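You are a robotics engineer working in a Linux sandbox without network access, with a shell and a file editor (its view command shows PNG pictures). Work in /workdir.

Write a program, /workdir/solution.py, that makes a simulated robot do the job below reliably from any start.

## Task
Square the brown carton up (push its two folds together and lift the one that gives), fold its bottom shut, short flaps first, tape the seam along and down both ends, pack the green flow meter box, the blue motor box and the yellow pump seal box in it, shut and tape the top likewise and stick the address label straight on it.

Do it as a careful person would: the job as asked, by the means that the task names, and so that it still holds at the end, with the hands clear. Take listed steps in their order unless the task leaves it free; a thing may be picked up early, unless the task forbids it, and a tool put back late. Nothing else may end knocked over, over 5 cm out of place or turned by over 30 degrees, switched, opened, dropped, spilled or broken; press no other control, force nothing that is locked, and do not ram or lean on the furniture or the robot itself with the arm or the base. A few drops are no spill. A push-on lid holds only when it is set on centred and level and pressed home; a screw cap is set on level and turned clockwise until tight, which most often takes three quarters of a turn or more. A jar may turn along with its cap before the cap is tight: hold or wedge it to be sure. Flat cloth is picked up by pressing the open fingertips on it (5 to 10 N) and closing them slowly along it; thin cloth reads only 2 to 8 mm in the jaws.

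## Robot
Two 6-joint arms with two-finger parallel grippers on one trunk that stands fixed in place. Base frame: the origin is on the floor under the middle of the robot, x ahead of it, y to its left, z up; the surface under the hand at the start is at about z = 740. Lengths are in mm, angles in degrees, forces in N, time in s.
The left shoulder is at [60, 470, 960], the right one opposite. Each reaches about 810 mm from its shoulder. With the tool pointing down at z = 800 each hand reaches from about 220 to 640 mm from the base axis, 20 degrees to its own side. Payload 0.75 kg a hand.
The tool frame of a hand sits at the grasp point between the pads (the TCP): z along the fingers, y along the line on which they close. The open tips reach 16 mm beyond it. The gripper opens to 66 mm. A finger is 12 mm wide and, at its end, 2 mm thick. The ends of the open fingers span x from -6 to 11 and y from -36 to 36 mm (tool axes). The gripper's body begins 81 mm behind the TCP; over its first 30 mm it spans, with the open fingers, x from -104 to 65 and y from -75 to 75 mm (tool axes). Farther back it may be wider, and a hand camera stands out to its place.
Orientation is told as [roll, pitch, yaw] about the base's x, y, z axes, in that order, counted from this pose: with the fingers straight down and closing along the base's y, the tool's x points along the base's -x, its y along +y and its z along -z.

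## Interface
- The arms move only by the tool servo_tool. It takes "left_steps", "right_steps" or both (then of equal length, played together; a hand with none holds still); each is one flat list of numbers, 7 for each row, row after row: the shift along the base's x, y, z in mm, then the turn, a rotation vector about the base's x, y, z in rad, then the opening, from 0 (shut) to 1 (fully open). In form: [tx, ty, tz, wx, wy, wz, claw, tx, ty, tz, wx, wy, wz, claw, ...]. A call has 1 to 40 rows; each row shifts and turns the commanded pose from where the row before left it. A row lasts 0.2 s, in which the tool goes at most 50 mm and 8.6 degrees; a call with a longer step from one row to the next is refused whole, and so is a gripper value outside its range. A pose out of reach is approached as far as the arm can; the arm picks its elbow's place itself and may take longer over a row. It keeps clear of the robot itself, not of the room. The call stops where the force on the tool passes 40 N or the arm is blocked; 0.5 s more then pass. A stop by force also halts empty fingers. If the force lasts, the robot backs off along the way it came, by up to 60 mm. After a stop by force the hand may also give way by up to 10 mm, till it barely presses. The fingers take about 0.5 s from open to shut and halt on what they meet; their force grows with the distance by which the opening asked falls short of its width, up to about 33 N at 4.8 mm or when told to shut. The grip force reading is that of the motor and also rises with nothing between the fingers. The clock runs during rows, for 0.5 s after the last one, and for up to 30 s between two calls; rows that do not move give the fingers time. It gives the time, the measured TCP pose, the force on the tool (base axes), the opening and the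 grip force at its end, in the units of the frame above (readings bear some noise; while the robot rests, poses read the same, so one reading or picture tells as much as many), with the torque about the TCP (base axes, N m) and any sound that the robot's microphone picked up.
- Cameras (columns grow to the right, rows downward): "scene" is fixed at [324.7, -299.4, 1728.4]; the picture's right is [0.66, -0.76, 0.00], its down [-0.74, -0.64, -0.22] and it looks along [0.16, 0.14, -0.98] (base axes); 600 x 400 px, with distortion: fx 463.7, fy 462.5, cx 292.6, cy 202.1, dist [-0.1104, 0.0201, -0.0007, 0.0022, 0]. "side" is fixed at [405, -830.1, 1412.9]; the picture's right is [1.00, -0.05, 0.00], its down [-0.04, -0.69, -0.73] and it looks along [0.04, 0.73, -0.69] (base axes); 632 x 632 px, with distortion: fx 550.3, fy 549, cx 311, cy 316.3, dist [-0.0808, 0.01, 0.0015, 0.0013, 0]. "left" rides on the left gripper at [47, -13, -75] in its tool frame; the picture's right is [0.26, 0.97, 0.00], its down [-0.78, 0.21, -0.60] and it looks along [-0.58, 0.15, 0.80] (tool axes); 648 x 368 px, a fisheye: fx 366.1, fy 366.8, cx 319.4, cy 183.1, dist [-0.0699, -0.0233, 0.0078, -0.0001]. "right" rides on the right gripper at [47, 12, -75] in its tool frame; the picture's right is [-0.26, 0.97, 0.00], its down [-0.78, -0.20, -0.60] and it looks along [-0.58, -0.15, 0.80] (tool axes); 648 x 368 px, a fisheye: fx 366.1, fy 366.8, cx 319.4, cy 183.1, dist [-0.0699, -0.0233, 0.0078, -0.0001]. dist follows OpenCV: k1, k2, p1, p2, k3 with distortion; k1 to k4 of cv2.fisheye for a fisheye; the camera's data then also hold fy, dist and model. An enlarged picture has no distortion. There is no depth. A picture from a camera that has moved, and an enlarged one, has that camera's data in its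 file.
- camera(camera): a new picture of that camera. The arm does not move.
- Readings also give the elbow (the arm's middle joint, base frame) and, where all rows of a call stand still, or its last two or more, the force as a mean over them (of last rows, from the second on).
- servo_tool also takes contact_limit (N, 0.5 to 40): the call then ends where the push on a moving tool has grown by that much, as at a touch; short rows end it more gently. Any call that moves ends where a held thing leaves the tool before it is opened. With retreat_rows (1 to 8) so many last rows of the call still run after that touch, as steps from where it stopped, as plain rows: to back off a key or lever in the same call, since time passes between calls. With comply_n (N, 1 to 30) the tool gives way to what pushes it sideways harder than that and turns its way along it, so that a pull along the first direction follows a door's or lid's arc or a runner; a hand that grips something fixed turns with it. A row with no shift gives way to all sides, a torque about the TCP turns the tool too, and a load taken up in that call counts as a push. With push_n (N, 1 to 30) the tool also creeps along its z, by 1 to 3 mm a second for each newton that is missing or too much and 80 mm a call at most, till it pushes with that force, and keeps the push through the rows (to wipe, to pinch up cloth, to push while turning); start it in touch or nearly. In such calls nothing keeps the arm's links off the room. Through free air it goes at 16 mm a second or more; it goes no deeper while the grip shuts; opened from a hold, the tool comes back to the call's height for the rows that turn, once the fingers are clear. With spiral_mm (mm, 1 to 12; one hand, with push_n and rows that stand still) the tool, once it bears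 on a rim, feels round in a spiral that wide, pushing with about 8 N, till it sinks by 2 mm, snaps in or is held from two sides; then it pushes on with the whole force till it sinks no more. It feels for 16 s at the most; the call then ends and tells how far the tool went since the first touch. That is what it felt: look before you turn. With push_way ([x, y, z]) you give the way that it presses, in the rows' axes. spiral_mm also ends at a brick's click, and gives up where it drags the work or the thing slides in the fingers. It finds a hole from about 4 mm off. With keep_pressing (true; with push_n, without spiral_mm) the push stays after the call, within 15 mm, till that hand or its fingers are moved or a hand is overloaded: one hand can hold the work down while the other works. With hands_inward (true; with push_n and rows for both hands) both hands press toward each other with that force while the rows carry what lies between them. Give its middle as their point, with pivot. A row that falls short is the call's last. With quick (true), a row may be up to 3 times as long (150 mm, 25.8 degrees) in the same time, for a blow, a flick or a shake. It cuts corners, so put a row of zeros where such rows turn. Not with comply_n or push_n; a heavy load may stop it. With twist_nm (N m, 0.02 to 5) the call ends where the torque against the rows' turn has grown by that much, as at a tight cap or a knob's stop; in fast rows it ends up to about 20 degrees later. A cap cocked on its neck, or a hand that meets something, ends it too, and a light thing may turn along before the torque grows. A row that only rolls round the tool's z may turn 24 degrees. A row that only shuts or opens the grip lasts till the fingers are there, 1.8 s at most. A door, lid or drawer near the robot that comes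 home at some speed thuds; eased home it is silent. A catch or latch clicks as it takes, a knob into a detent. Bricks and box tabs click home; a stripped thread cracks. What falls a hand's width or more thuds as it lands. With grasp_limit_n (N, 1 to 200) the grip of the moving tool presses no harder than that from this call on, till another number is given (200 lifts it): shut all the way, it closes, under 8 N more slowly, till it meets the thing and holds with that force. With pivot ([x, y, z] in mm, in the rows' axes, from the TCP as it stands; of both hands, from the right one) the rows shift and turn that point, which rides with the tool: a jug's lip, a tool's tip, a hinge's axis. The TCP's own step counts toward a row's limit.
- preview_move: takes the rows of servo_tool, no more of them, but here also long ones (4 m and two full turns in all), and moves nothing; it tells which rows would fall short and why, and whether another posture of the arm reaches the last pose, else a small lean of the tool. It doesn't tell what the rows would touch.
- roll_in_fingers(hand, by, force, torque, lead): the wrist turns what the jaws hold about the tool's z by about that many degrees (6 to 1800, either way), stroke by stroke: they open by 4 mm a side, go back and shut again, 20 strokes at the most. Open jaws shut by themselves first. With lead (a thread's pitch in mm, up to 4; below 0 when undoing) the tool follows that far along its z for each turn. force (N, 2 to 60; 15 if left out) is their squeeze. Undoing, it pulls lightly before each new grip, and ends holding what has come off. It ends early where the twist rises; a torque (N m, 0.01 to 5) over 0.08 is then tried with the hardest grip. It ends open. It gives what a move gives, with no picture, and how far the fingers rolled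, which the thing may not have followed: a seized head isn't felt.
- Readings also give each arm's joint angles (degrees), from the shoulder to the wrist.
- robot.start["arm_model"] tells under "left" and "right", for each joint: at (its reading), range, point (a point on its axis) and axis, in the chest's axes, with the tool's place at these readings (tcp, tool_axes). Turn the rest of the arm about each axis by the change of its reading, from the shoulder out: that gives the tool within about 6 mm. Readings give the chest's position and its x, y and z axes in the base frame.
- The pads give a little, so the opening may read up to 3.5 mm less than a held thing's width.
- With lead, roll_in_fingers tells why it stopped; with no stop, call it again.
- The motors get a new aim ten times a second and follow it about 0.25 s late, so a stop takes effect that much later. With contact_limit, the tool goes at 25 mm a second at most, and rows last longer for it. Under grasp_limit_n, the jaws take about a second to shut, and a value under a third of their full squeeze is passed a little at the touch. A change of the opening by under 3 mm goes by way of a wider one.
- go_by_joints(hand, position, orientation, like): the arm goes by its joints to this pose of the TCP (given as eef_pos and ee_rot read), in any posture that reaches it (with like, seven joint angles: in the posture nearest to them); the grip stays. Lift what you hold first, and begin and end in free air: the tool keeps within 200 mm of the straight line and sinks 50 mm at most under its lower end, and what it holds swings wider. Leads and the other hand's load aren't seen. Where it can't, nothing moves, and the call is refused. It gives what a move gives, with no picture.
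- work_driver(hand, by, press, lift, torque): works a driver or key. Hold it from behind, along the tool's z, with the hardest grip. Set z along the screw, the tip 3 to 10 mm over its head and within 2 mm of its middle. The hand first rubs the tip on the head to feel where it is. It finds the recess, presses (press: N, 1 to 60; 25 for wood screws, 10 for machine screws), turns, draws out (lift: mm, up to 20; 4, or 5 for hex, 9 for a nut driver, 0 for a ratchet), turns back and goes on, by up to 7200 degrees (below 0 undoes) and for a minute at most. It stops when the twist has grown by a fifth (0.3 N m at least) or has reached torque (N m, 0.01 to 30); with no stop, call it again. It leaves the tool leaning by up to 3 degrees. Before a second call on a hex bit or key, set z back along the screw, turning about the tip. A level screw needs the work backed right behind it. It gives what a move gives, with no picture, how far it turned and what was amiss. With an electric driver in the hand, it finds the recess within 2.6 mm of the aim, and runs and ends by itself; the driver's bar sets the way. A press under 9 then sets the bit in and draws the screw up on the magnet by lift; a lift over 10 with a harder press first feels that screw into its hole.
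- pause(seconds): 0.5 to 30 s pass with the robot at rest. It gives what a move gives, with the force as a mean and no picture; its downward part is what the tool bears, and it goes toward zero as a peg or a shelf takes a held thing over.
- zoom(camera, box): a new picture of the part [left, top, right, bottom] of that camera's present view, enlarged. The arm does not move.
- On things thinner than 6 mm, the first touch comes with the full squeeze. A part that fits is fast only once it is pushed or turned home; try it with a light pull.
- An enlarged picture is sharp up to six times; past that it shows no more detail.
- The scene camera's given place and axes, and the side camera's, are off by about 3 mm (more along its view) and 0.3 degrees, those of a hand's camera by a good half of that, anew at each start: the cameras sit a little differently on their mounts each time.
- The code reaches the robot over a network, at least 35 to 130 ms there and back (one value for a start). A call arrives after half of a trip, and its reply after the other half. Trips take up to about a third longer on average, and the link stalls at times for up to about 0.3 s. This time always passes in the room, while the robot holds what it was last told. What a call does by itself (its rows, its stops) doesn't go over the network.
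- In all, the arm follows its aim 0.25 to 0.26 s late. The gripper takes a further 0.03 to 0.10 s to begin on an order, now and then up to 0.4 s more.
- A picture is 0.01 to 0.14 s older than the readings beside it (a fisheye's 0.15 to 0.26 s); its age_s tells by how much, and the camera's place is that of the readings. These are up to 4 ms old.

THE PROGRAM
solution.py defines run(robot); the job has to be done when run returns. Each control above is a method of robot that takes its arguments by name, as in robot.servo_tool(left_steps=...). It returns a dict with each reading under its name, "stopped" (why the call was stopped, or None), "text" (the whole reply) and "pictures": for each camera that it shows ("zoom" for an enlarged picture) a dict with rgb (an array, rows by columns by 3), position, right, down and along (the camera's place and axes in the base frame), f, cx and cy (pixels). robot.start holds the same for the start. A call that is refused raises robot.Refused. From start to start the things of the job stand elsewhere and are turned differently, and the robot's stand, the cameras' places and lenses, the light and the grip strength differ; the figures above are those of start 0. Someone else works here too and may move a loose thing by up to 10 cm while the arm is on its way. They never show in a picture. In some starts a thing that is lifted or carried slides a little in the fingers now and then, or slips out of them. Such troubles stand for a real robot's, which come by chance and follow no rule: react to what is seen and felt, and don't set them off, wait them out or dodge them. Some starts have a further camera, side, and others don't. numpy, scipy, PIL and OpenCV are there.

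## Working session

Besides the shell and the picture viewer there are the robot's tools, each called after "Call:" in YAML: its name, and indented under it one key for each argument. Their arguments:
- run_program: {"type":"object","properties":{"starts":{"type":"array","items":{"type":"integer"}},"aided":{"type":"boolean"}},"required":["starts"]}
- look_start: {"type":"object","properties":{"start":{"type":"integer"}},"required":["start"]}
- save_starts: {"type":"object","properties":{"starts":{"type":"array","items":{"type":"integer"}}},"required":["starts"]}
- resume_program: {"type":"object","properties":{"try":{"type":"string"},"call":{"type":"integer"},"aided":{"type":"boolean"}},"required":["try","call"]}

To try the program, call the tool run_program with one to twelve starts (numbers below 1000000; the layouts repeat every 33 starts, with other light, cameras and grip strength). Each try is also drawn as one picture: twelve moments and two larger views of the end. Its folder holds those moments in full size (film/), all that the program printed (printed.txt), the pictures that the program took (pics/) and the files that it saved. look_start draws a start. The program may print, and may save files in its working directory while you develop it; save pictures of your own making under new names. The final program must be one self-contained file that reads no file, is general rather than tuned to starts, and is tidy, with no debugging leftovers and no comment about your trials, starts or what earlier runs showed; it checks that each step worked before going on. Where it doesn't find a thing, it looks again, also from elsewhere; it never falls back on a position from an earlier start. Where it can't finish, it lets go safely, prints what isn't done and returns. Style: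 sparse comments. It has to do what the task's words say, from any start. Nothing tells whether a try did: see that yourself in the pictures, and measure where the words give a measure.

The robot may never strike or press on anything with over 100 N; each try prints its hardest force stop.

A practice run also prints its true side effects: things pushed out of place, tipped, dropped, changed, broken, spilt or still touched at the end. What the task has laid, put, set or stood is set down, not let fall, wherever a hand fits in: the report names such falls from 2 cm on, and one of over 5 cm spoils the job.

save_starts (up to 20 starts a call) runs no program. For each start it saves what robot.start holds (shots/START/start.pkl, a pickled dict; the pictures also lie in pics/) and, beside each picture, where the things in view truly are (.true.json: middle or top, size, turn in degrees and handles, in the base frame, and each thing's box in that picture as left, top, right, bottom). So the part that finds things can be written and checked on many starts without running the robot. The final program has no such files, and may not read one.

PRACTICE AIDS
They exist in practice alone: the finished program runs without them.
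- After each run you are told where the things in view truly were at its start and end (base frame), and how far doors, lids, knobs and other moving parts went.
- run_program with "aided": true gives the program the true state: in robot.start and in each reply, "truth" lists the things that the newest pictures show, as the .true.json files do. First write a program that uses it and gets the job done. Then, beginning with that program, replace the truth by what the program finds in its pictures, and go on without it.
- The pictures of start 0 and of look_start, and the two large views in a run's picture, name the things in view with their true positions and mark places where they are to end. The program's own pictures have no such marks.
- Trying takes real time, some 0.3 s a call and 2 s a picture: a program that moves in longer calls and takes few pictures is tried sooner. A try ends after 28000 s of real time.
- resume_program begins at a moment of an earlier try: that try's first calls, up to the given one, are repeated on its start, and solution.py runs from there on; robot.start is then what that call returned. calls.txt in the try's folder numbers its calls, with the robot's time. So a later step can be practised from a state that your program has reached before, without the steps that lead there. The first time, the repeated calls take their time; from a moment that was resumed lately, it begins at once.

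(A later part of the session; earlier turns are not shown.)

```bash
cd /workdir && ls && ls runs | tail -5 && cat lib.py
```

```text
__pycache__
dry.py
ex.py
exp_overbend.py
exp_pop.py
fitk.py
lib.py
log.pkl
pics
py
runs
sh.py
shots
solution.py
st
start0
tab.py
v
033_start5
034_start5
035_start5
036_start5
037_start5
import numpy as np, cv2, json, pickle, os, time
from scipy.spatial.transform import Rotation as Rot
A=np.array
R0=np.diag([-1.,1,-1])
def unit(v): v=A(v,float); return v/np.linalg.norm(v)
def rot(axis,deg): return Rot.from_rotvec(unit(axis)*np.radians(deg)).as_matrix()
X,Y,Z=np.eye(3)
def rpy2R(r): return Rot.from_euler('xyz',r,degrees=True).as_matrix()@R0
def R2rpy(R): return Rot.from_matrix(R@R0.T).as_euler('xyz',degrees=True)
def rv(R): return Rot.from_matrix(R).as_rotvec()
def frame(z,y):
    z=unit(z); y=unit(A(y,float)-z*np.dot(y,z)); return np.column_stack([np.cross(y,z),y,z])
def down(yaw=0,tilt=0,roll=0):
    "tool down, leaning by tilt so that the tip points toward heading yaw; roll about the tool's own axis (as seen from above)"
    return rot(Z,yaw)@rot(Y,-tilt)@rot(Z,roll)@R0
SH={'left':A([60.,470,960]),'right':A([60.,-470,960])}
L1,OFF,L2,L3=305.9,11.31,300.,199.7
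def ik(h,p,R):
    "list of (q0,q1,q3,q4,q5,q6), right-handed about z-up waist"
    w=A(p)-L3*R[:,2]-SH[h]
    a=np.degrees(np.arctan2(w[1],w[0])); r=np.hypot(w[0],w[1]); d=np.linalg.norm(w)
    if d>L1+L2-.5: return []
    el=np.degrees(np.arctan2(r,w[2]))
    b=np.degrees(np.arccos(np.clip((L1*L1+d*d-L2*L2)/(2*L1*d),-1,1))); c=np.degrees(np.arccos(np.clip((L2*L2+d*d-L1*L1)/(2*L2*d),-1,1)))
    q1=el-b-OFF; fa=el+c; q3=fa-q1
    F=rot(Z,a)@rot(Y,fa)
    e=Rot.from_matrix(F.T@R).as_euler('ZYZ',degrees=True)
    s=1 if h=='right' else -1
    w180=lambda x:(x+180)%360-180
    return [A([s*a,q1,q3,s*e[0],e[1],s*e[2]]),A([s*a,q1,q3,s*w180(e[0]+180),-e[1],s*w180(e[2]+180)])]
def fk(h,q):
    s=1 if h=='right' else -1
    B=rot(Z,s*q[0]); e=SH[h]+B@rot(Y,q[1]+OFF)@Z*L1
    F=B@rot(Y,q[1]+q[2]); w=e+F@Z*L2
    R=F@rot(Z,s*q[3])@rot(Y,q[4])@rot(Z,s*q[5])
    return w+R@Z*L3,R,e,w
class Counter:
    def __init__(s,r): s.r=r; s.n=0
    def __getattr__(s,k):
        if k in('Refused','start'): return getattr(s.r,k)
        def f(**kw):
            s.n+=1; return getattr(s.r,k)(**kw)
        return f
def key(L): return A([L['t'],*L['left_eef_pos'],*L['right_eef_pos']])
class Bot:
    def mark(s,name=''):
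        s.last=s.r.pause(seconds=.5)
        s.m['q']={h:s.q(h) for h in SH}
        pickle.dump((s.cmd,s.grip,s.cams,s.m,s.r.n),open('/workdir/st/'+'_'.join('%.1f'%x for x in key(s.last))+'.pkl','wb')); print('MARK',name,s.r.n,'t',s.last['t'])
    def __init__(s,robot):
        s.r=Counter(robot); s.last=robot.start; s.cams=robot.start['pictures']; s.m={}
        if s.last['t']>0:
            import glob
            best=None
            for f in glob.glob('/workdir/st/*.pkl'):
                k=A([float(x) for x in os.path.basename(f)[:-4].split('_')]); e=np.abs(k-key(s.last)).sum()
                if best is None or e<best[0]: best=(e,f)
            if best[0]>.01: print('state mismatch',best[0])
            s.cmd,s.grip,s.cams,s.m,s.r.n=pickle.load(open(best[1],'rb')); return
        s.cmd={h:s.pose(h) for h in SH}
        s.grip={h:(1. if s.last[h+'_width']>64 else 0.) for h in SH}
    def pose(s,h): return A(s.last[h+'_eef_pos'],float),rpy2R(s.last[h+'_ee_rot'])
    def q(s,h): return np.delete(A(s.last[h+'_joint angles']),2)
    def show(s,h,tag='',q=False):
        L=s.last; p,R=s.pose(h); c=s.cmd[h]
        I=lambda v:' '.join('%.0f'%x for x in v)
        print(f"{tag} {h[0]} p {I(p)} e {I(p-c[0])} r {I(np.degrees(rv(R@c[1].T)))} F {I(L[h+'_force'])} w{L[h+'_width']:.0f}"+(f" q {I(s.q(h))}" if q else ''))
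    def rows(s,h,way,n_list):
        p,R=s.cmd[h]; g=s.grip[h]; out=[]
        for (p1,R1,g1),n in zip(way,n_list):
            dp=(A(p1,float)-p)/n; dw=rv(R1@R.T)/n
            out+=[[*dp,*dw,g1]]*n; p,R=A(p1,float),R1
        return out
    def path(s,ways,v=150,w=35,**kw):
        "ways: {hand:[(p,R,g),...]} of equal length; None keeps"
        W={}
        for h,way in ways.items():
            p,R=s.cmd[h]; g=s.grip[h]; W[h]=[]
            for e in way:
                e=tuple(e)+(None,)*(3-len(e))
                p=p if e[0] is None else A(e[0],float); R=R if e[1] is None else e[1]; g=g if e[2] is None else e[2]
                W[h].append((p,R,g))
        for h in W:
            t=trace(h,[s.cmd[h]]+[w[:2] for w in W[h]],s.q(h))
            if t is None or (t<LIM[0]).any() or (t>LIM[1]).any():
                raise RuntimeError(f'unreachable {h} {[w[0].round() for w in W[h]]} {None if t is None else (t.min(0).round(),t.max(0).round())}')
        N=[]
        for i in range(len(next(iter(W.values())))):
            n=1
            for h in W:
                a=W[h][i-1] if i else s.cmd[h]; b=W[h][i]
                n=max(n,np.linalg.norm(b[0]-a[0])/(v*.2),np.degrees(np.linalg.norm(rv(b[1]@a[1].T)))/(w*.2))
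            N.append(int(np.ceil(n-1e-6)))
        rows={h:s.rows(h,W[h],N) for h in W}
        for k in range(0,sum(N),40):
            s.last=s.r.servo_tool(**{h+'_steps':[float(x) for r in rows[h][k:k+40] for x in r] for h in W},**kw)
            if s.last['stopped']:
                import re
                m=re.search(r'row (\d+)',s.last['stopped']); i=min(k+int(m.group(1))-1 if m else k,sum(N)-1)
                if 'as much as was asked' not in s.last['stopped']: print('STOP',s.last['stopped'])
                for h in W:
                    p,R=s.cmd[h]
                    for r in rows[h][:i]: p=p+r[:3]; R=Rot.from_rotvec(r[3:6]).as_matrix()@R
                    d=A(rows[h][i][:3]); s.grip[h]=rows[h][i][6]
                    if "row's line" in s.last['stopped'] and d@d>0: s.cmd[h]=(p+d*((s.pose(h)[0]-p)@d)/(d@d),R)
                    else: s.cmd[h]=s.pose(h)
                return False
        for h in W: s.cmd[h]=W[h][-1][:2]; s.grip[h]=W[h][-1][2]
        with open('log.pkl','ab') as f:
            for h in W: pickle.dump((h,s.cmd[h],s.pose(h),s.q(h),s.last[h+'_force'],s.last.get(h+'_ft_torque'),s.grip[h]),f)
        return True
    def track(s,want,off,gain=.8,lim=28,**kw):
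        "one step toward measured poses; off keeps the learnt lag"
        ok=s.path({h:[(w[0]+off.setdefault(h,np.zeros(3)),*w[1:])] for h,w in want.items()},**kw)
        for h,w in want.items():
            o=off[h]+gain*(w[0]-s.pose(h)[0]); off[h]=o*min(1,lim/np.linalg.norm(o))
        return ok
    def go(s,h,p=None,R=None,g=None,**kw): return s.path({h:[(p,R,g)]},**kw)
    def by(s,h,d,**kw): return s.go(h,s.cmd[h][0]+A(d,float),**kw)
    def cam(s,c,name=None):
        r=s.r.camera(camera=c); s.pic_reply=r; P=r['pictures'][c]
        if name: save(P,name)
        return P
    def zoom(s,c,box,name=None):
        r=s.r.zoom(camera=c,box=[int(b) for b in box]); s.pic_reply=r; P=r['pictures']['zoom']
        if name: save(P,name)
        return P
    def zoom_at(s,c,p,rad,name=None):
        C=s.cams[c]; u=project(C,A([p],float))[0]; k=rad*C['f']/np.linalg.norm(A(p)-C['position']); H,W=C['rgb'].shape[:2]
        return s.zoom(c,[max(0,u[0]-k*W/H),max(0,u[1]-k),min(W,u[0]+k*W/H),min(H,u[1]+k)],name)
def save(P,name):
    cv2.imwrite(name+'.png',P['rgb'][:,:,::-1]); pickle.dump(P,open(name+'.pkl','wb'))
def camR(C): return A([C['right'],C['down'],C['along']],float)
def project(C,P):
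    q=(A(P,float)-C['position'])@camR(C).T
    x,y=q[...,0]/q[...,2],q[...,1]/q[...,2]; m=C.get('model')
    if m=='fisheye':
        r=np.hypot(q[...,0],q[...,1])+1e-9; t=np.arctan2(r,q[...,2]); k=C['dist']; t2=t*t
        td=t*(1+t2*(k[0]+t2*(k[1]+t2*(k[2]+t2*k[3])))); x,y=q[...,0]/r*td,q[...,1]/r*td
    elif m=='radial':
        k1,k2,p1,p2,k3=C['dist']; r2=x*x+y*y; d=1+r2*(k1+r2*(k2+r2*k3))
        x,y=x*d+2*p1*x*y+p2*(r2+2*x*x),y*d+p1*(r2+2*y*y)+2*p2*x*y
    return np.stack([C['cx']+C['f']*x,C['cy']+C.get('fy',C['f'])*y],-1)
def rays(C,uv):
    uv=A(uv,float).reshape(-1,1,2); K=A([[C['f'],0,C['cx']],[0,C.get('fy',C['f']),C['cy']],[0,0,1.]]); m=C.get('model')
    if m=='fisheye': n=cv2.fisheye.undistortPoints(uv,K,A(C['dist'],float))
    else: n=cv2.undistortPoints(uv,K,A(C['dist'],float) if m else None)
    n=n.reshape(-1,2); d=np.c_[n,np.ones(len(n))]@camR(C); return d/np.linalg.norm(d,axis=1)[:,None]
def onz(C,uv,z):
    d=rays(C,uv); return C['position']+d*((z-C['position'][2])/d[:,2])[:,None]
def start_of(n): return pickle.load(open(f'/workdir/shots/{n}/start.pkl','rb'))
def sheet(files,out,cols=3,w=640,h=None):
    ims=[]
    for f in files:
        i=cv2.imread(f) if isinstance(f,str) else f
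        s=w/i.shape[1] if h is None else min(w/i.shape[1],h/i.shape[0]); i=cv2.resize(i,None,fx=s,fy=s,interpolation=cv2.INTER_AREA)
        if isinstance(f,str): cv2.putText(i,os.path.basename(f)[:-4],(4,16),0,.5,(0,0,255),1)
        ims.append(i)
    rows=[]
    for k in range(0,len(ims),cols):
        r=ims[k:k+cols]; H=max(i.shape[0] for i in r); o=np.zeros((H,w*cols,3),np.uint8)
        for j,i in enumerate(r): o[:i.shape[0],j*w:j*w+min(w,i.shape[1])]=i[:,:w]
        rows.append(o)
    cv2.imwrite(out,np.vstack(rows))
np.set_printoptions(suppress=True,precision=2,linewidth=200)
def ortho(C,o,ex,ey,xr,yr,s=1.,grid=0):
    "picture of the plane o+x*ex+y*ey; x to the right, y up"
    xs=np.arange(xr[0],xr[1],1/s); ys=np.arange(yr[1],yr[0],-1/s)
    P=A(o,float)+xs[None,:,None]*A(ex,float)+ys[:,None,None]*A(ey,float)
    u=project(C,P).astype(np.float32); im=cv2.remap(C['rgb'],u[...,0],u[...,1],cv2.INTER_LINEAR)[:,:,::-1].copy()
    if grid:
        for x in range(int(np.ceil(xr[0]/grid))*grid,int(xr[1]),grid):
            cv2.putText(im,str(x),(int((x-xr[0])*s)+2,10),0,.35,(255,255,0),1)
            for y in range(int(np.ceil(yr[0]/grid))*grid,int(yr[1]),grid):
                cv2.circle(im,(int((x-xr[0])*s),int((yr[1]-y)*s)),1,(255,255,0),-1)
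                cv2.putText(im,str(y),(0,int((yr[1]-y)*s)+3),0,.35,(255,255,0),1)
    return im
def load(f): return pickle.load(open(f,'rb'))
def truth(r): return {t['name'].replace('brown carton ','').replace('brown carton','C'):t for t in r.get('truth',[])}
def tshow(r,tag=''):
    T=truth(r); o=[]
    if 'C' in T: c=T['C']; o.append(f"C{[int(x) for x in c['centre']]} y{c['yaw']:.0f} t{c['tilt']}")
    for k in sorted(T):
        if "now" in T[k] and (abs(T[k]["now"])>1 and k not in("back wall",) or k=="left wall"): o.append(''.join(w[0] for w in k.split())+f"={T[k]['now']:.0f}")
    print('   T',tag,' '.join(o))
def gun_pose(r):
    t=truth(r).get('red tape gun')
    return None if t is None else (A(t['centre']),t['yaw'],t['tilt'],A(t['handles'][0]))
LIM=A([[-175,-104,2,-175,-105,-175],[175,70,178,175,126,175.]])
def trace(h,poses,q=None,step=20,astep=5):
    "joint path through poses (nearest branch); None where out of reach"
    out=[]
    for (p0,Ra),(p1,Rb) in zip(poses[:-1],poses[1:]):
        w=rv(Rb@Ra.T); n=int(max(1,np.linalg.norm(A(p1)-p0)/step,np.degrees(np.linalg.norm(w))/astep))
        for t in np.linspace(0,1,n+1):
            S=ik(h,A(p0)+(A(p1)-p0)*t,Rot.from_rotvec(w*t).as_matrix()@Ra)
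            if not S: return None
            if q is not None:
                for s in S: s[[3,5]]+=360*np.round((q[[3,5]]-s[[3,5]])/360)
                S.sort(key=lambda s:np.abs(s-q).sum())
            q=S[0]; out.append(q)
    return A(out)
def gunG(head,lam):
    u=rot(Z,head)@X; l=np.radians(lam); xg=-Z*np.cos(l)-u*np.sin(l); yg=-u*np.cos(l)+Z*np.sin(l); return np.column_stack([xg,yg,np.cross(xg,yg)])
def _goj(s,h,p,R,q):
    s.last=s.r.go_by_joints(hand=h,position=[float(x) for x in p],orientation=[float(x) for x in R2rpy(R)],like=[float(x) for x in np.insert(q,2,0)])
    s.cmd[h]=(A(p,float),R)
    if s.last['stopped']: print('STOP',s.last['stopped']); s.cmd[h]=s.pose(h)
Bot.goj=_goj
KJ=A([70.,250,180,28,45,6.5])
def push(h,p,R,F,g=None):
    "pose to command so that the soft arm rests at p, R while it exerts F"
    S=ik(h,p,R)
    if not S: raise RuntimeError(f'unreachable {h} {p.round()}')
    q=S[0]; p0,Rq=fk(h,q)[:2]; J=A([fk(h,q+d)[0]-p0 for d in np.eye(6)*.01])/np.radians(.01)/1000
    p1,R1=fk(h,q+np.degrees(J@A(F,float)/KJ))[:2]
    return p+p1-p0,R1@Rq.T@R,g
```

```bash
cd /workdir && cat ex.py && cat solution.py && cat dry.py && cat sh.py && ls runs/037_start5 runs/037_start5/pics
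```

```text
import sys; sys.path.insert(0,'/workdir')
from lib import *
def tr(b): return truth(b.last)
def box(b):
    T=tr(b)
    a,c=A(T['C']['centre']),A(T['back wall']['centre']); l,r=A(T['left wall']['centre']),A(T['right wall']['centre'])
    u=unit((l-r)*[1,1,0]); v=unit((a-c)*[1,1,0]); return (a+c)/2,u*np.sign(u[0]),v*np.sign(v[1])
def bshow(b,tag):
    c,u,v=box(b); T=tr(b)
    o=' '.join(''.join(w[0] for w in k.split())+'=%.0f'%T[k]['now'] for k in sorted(T) if 'flap' in k and abs(T[k]['now'])>1.5)
    print(f"  [{tag}] c {c.round()} u {np.degrees(np.arctan2(u[1],u[0])):.0f} v {np.degrees(np.arctan2(v[1],v[0]))-90:.0f} {o}")
def head(v): return np.degrees(np.arctan2(v[1],v[0]))
def crease(b,h,hinge,e,move=np.zeros(3),side=25,top=62):
    k=np.cross(Z,e); t=k*np.sign(k[1]); Rb=down(head(t),side)
    def at(th,r=70): Q=rot(k,th); return hinge+Q@Z*r,Q@Rb
    p,R=at(0)
    b.path({h:[(p-R[:,2]*50,R,.8),(p,)]},v=150); b.go(h,g=0.); bshow(b,'pinched')
    hinge=hinge+Z*3+move
    b.path({h:[at(0),at(20),at(40),at(top)]},v=80,w=40); bshow(b,'bent'); b.show(h)
    b.path({h:[at(45),at(30)]},v=80,w=40); bshow(b,'back')
    p,R=at(30)
    b.path({h:[(p,R,.4),(p,R,.4),(p-R[:,2]*45,R,.6)]},v=100); bshow(b,'free')
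def tuck(b,h,hinge,e,squeeze,depth=25):
    k=np.cross(Z,e); t=k*np.sign(k[1]); R=down(head(t),12); o=hinge+t*10-R[:,2]*16
    b.path({h:[(o+e*8+Z*90,R,.6),(o+e*8+Z*60,)]},v=150)
    b.go(h,o+e*8+Z*20,v=60); bshow(b,'half'); b.show(h)
    b.go(h,o+e*8-Z*depth,v=60); bshow(b,'down'); b.show(h)
    if squeeze:
        b.path({h:[(o+e*4-Z*depth,R,.4),(o-Z*depth,R,.2),(None,None,0.)]},v=30); bshow(b,'squeezed'); b.show(h)
        b.path({h:[(o+e*4-Z*depth,R,.3),(o+e*8-Z*depth,R,.6)]},v=30)
    b.go(h,o+e*8+Z*110,v=120); bshow(b,'rest')
def ramp(b,h,hinge,e,t0=28,depth=22,log=True):
    k=np.cross(Z,e); t=k*np.sign(k[1]); R=down(head(t),12); o=hinge+t*10
    def at(x,z,tl): Q=rot(k,tl)@R; return o+e*x+Z*z-Q[:,2]*16,Q
    b.path({h:[(*at(-20,115,t0),0.),at(-20,78,t0)]},v=150)
    for x,z,tl in ((-12,64,t0),(5,48,t0),(28,26,t0),(40,5,15),(40,-depth,0)):
        b.go(h,*at(x,z,tl),v=50); bshow(b,f'{x},{z}'); b.show(h)
    b.go(h,*at(35,110,0),v=120); bshow(b,'rest')
def onflap(hinge,e,th,r,R,gap=4):
    a=np.radians(th); return hinge+r*(e*np.sin(a)+Z*np.cos(a))+gap*(Z*np.sin(a)-e*np.cos(a))-16*R[:,2],R
def finger(tip,R,w,e):
    "pose that puts the outer corner of the finger on the side e at tip"
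    y=R[:,1]*np.sign(R[:,1]@e); return tip-16*R[:,2]-y*(w/2+2),R,w/66
def shortway(c,u,th,gap=2,up=0,zh=47.2):
    v=np.cross(Z,u); out={}; a=np.radians(th); r=64-th/12; w=np.clip(th-30,0,60)
    for h,e,s,lean in (('left',u,-1,np.interp(th,[0,90,120],[25,22,12])),('right',-u,1,np.interp(th,[0,60],[-8,0]))):
        R=rot(np.cross(e,Z),lean)@down(head(v*s),12)
        tip=c-e*105+Z*(zh+up)+v*s*8+r*(e*np.sin(a)+Z*np.cos(a))+gap*(Z*np.sin(a)-e*np.cos(a))
        out[h]=finger(tip,R,w,e)
    return out
def shortway(c,u,th,gap=3,up=0,r=None,ff=17):
    v=np.cross(Z,u); out={}; a=np.radians(th); r=r or np.interp(th,[0,90,140],[64,56,38])
    for h,e,s,lean in (('left',u,-1,np.interp(th,[0,90,120],[25,25,15])),('right',-u,1,np.interp(th,[0,60,110],[-5,5,15]))):
        R=rot(np.cross(e,Z),lean)@down(head(v*s),14)
        tip=c-e*105+Z*(47.2+up)+v*s*12+r*(e*np.sin(a)+Z*np.cos(a))+gap*(Z*np.sin(a)-e*np.cos(a))+e*ff*np.cos(a)*min(1,th/20)
        out[h]=(tip-16*R[:,2],R,0.)
    return out
def longway(c,u,th,gap=3,up=0,ff=20):
    v=np.cross(Z,u); out={}; a=np.radians(th); r=np.interp(th,[0,90],[64,52])
    for h,e,hd in (('left',-v,-80),('right',v,60)):
        R=down(hd,45)
        tip=c-e*80+Z*(50.5+up)+r*(e*np.sin(a)+Z*np.cos(a))+gap*(Z*np.sin(a)-e*np.cos(a))+e*ff*np.cos(a)*min(1,th/20)
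        out[h]=(tip-16*R[:,2],R,0.)
    return out
def seq(*ds): return {h:[d[h] for d in ds] for h in ds[0]}
def longway(c,u,th,gap=3,up=0,f=6.5):
    v=np.cross(Z,u); out={}; a=np.radians(th); r=np.interp(th,[0,90],[62,52])
    for h,e,hd in (('left',-v,-80),('right',v,60)):
        R=down(hd,45); n=e*np.cos(a)-Z*np.sin(a)
        tip=c-e*80+Z*(50.5+up)+r*(e*np.sin(a)+Z*np.cos(a))-gap*n
        out[h]=push(h,tip-16*R[:,2],R,n*f*min(1,th/20),0.)
    return out
def cradle(c,u,x,z,tilt,F=0):
    v=np.cross(Z,u); R=rot(u,tilt)@down(head(u),0)
    tip=c-v*(80-x)+Z*(50.5+z); y=R[:,1]*np.sign(R[:,1]@v)
    return push('right',tip-16*R[:,2]-y*33,R,A(F)*np.ones(3),1.)
def leftflap(c,u,th,r,gap=3,up=0,f=6.5,g=0.,du=0):
    v=np.cross(Z,u); a=np.radians(th); e=-v; R=down(-75,48); n=e*np.cos(a)-Z*np.sin(a)
    tip=c-e*80+Z*(50.5+up)+r*(e*np.sin(a)+Z*np.cos(a))-gap*n+u*du
    return push('left',tip-16*R[:,2],R,n*f,g)
import sys; sys.path.insert(0,'/workdir')
from ex import *
def run(robot):
    b=Bot(robot); b.cam('scene'); b.last=b.r.pause(seconds=.5)
    def pic(n): b.zoom_at('side',[400,-120,930],230,n)
    def errs(): print('       e',*[(b.pose(h)[0]-b.cmd[h][0]).round() for h in SH])
    c,u,v=box(b)
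    def go(tag,L=None,R=None,**k):
        b.path({h:[w] for h,w in (('left',L),('right',R)) if w},**k); bshow(b,tag); errs()
    b.path({'left':[leftflap(c,u,0,45,50,80,0),leftflap(c,u,0,45,22,0,0)],'right':[cradle(c,u,-50,130,52),cradle(c,u,-22,68,52)]})
    go('load',leftflap(c,u,5,48,f=4),cradle(c,u,5,68,52,v*4),v=60)
    for x,z,t,F in ((25,58,52,v*6),(39,42,52,v*5-Z*3),(44,22,47,v*3-Z*7),(48,2,42,-Z*12)):
        go((x,z),None,cradle(c,u,x,z,t,F),v=60)
    pic('a')
    for th,r in ((5,64),(20,62),(40,60),(60,57),(80,55),(90,55)):
        go(th,leftflap(c,u,th,r,f=6.5+th/20),v=60)
    pic('b')
    b.mark('long')
"dry.py t cx cy cz yaw : kinematic dry run of solution.py from the mark saved at time t"
import sys,glob,os,runpy
from lib import *
import lib,ex
f=[f for f in glob.glob('/workdir/st/*.pkl') if abs(float(os.path.basename(f).split('_')[0])-float(sys.argv[1]))<.11]
f=max(f,key=os.path.getmtime); st=pickle.load(open(f,'rb')); k=[float(x) for x in os.path.basename(f)[:-4].split('_')]
c=A([float(x) for x in sys.argv[2:5]]); u=rot(Z,float(sys.argv[5]))@X
ex.box=lambda b:(c,u,np.cross(Z,u)); ex.bshow=lambda b,t:None; Bot.show=lambda *a,**k:None; lib.save=lambda *a:None
Bot.mark=lambda s,n='':print('mark',n,'t %.0f'%s.r.r.t,s.q('left').round(),s.q('right').round())
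class Fake:
    Refused=RuntimeError
    def __init__(s):
        s.t=k[0]; s.p=dict(st[0]); s.q={h:ik(h,*s.p[h])[0] for h in SH}
        for h in SH:
            if h in st[3].get('q',{}): s.q[h]=st[3]['q'][h]
        s.start=s.read(); s.start['left_eef_pos']=k[1:4]; s.start['right_eef_pos']=k[4:7]
    def read(s):
        r={'t':s.t,'stopped':None,'pictures':{**st[2],'zoom':st[2]['scene']}}
        for h in SH: r.update({h+'_eef_pos':s.p[h][0],h+'_ee_rot':R2rpy(s.p[h][1]),h+'_joint angles':np.insert(s.q[h],2,0),h+'_width':30,h+'_force':[0,0,0]})
        return r
    def servo_tool(s,**kw):
        for h in SH:
            rows=A(kw.get(h+'_steps',[])).reshape(-1,7)
            for r in rows:
                n=(s.p[h][0]+r[:3],Rot.from_rotvec(r[3:6]).as_matrix()@s.p[h][1]); s.q[h]=trace(h,[s.p[h],n],s.q[h])[-1]; s.p[h]=n
        s.t+=.6+.2*max(len(kw.get(h+'_steps',[])) for h in SH)/7
        return s.read()
    def go_by_joints(s,hand,position,orientation,like):
        s.p[hand]=(A(position),rpy2R(orientation)); s.q[hand]=np.delete(like,2); s.t+=3; return s.read()
    def __getattr__(s,k): return lambda **kw:s.read()
runpy.run_path('/workdir/solution.py')['run'](Fake()); print('dry ok')
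#!/usr/bin/env python3
"sh.py [run] pattern [cols] [w]: contact sheet of a run's saved pictures -> v/s.png"
import sys,glob,os
from lib import sheet
a=sys.argv[1:]
runs=sorted(glob.glob('/workdir/runs/*'))
run=runs[-1]
if a[0].isdigit(): run=[r for r in runs if os.path.basename(r).startswith(a[0].zfill(3))][0]; a=a[1:]
fs=[f for p in a[0].split(',') for f in sorted(glob.glob(run+'/'+p+'.png'))]
cols=int(a[1]) if len(a)>1 else 3; w=int(a[2]) if len(a)>2 else 500
sheet(fs,'/workdir/v/s.png',cols,w,w); print(run,len(fs))
runs/037_start5:
a.pkl
a.png
b.pkl
b.png
calls.txt
film
film.png
log.pkl
pics
printed.txt
solution.py

runs/037_start5/pics:
103_scene.json
103_scene.png
112_zoom.json
112_zoom.png
119_zoom.json
119_zoom.png
```

```bash
cd /workdir && python3 sh.py 37 'a,b' 2 700 && cat runs/037_start5/printed.txt | head -60
```

```text
/workdir/runs/037_start5 2
state mismatch 0.7000000000000313
  [load] c [ 394. -127.  872.] u -27 v -28 bbf=11 fbf=5 lbf=82 rbf=86
       e [17. 13. -7.] [ 1. -5. -2.]
  [(25, 58)] c [ 396. -126.  871.] u -27 v -28 bbf=26 fbf=7 ftf=2 lbf=82 rbf=86
       e [17. 13. -7.] [ 2. -7. -1.]
  [(39, 42)] c [ 398. -120.  871.] u -27 v -28 bbf=35 btf=-3 fbf=12 ftf=6 lbf=84 rbf=87
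       e [20. 15. -7.] [ 4. -2. 14.]
  [(44, 22)] c [ 402. -115.  871.] u -27 v -28 bbf=38 btf=-8 fbf=14 ftf=9 lbf=84 rbf=88
       e [24. 18. -7.] [ 9.  5. 36.]
STOP stopped in row 3 (right hand): the force on the tool passed its limit at 42 N (the readings are from after the stop); the commanded pose is now the measured one
  [(48, 2)] c [ 405. -113.  871.] u -27 v -28 bbf=39 fbf=5 ftf=4 lbf=84 rbf=88
       e [34. 25. -7.] [0. 0. 0.]
  [5] c [ 405. -113.  871.] u -27 v -28 bbf=39 fbf=7 ftf=4 lbf=84 rbf=88
       e [ 43.  34. -19.] [-0. -0. -0.]
  [20] c [ 405. -114.  871.] u -27 v -28 bbf=39 fbf=13 ftf=2 lbf=84 rbf=88
       e [52. 40. -3.] [-0. -0. -0.]
  [40] c [ 404. -114.  871.] u -27 v -28 bbf=39 fbf=16 ftf=2 lbf=85 rbf=88
       e [66. 49.  3.] [-0. -1. -0.]
  [60] c [ 404. -115.  871.] u -27 v -28 bbf=39 fbf=17 lbf=85 rbf=87
       e [73. 51. 11.] [-1. -2. -0.]
  [80] c [ 404. -116.  871.] u -27 v -28 bbf=39 fbf=15 lbf=85 rbf=87
       e [70. 47. 18.] [-1. -3. -0.]
  [90] c [ 405. -117.  871.] u -27 v -28 bbf=39 btf=2 fbf=15 lbf=85 rbf=88
       e [65. 41. 30.] [ 0. -4. -0.]
MARK long 94 t 191.6
```

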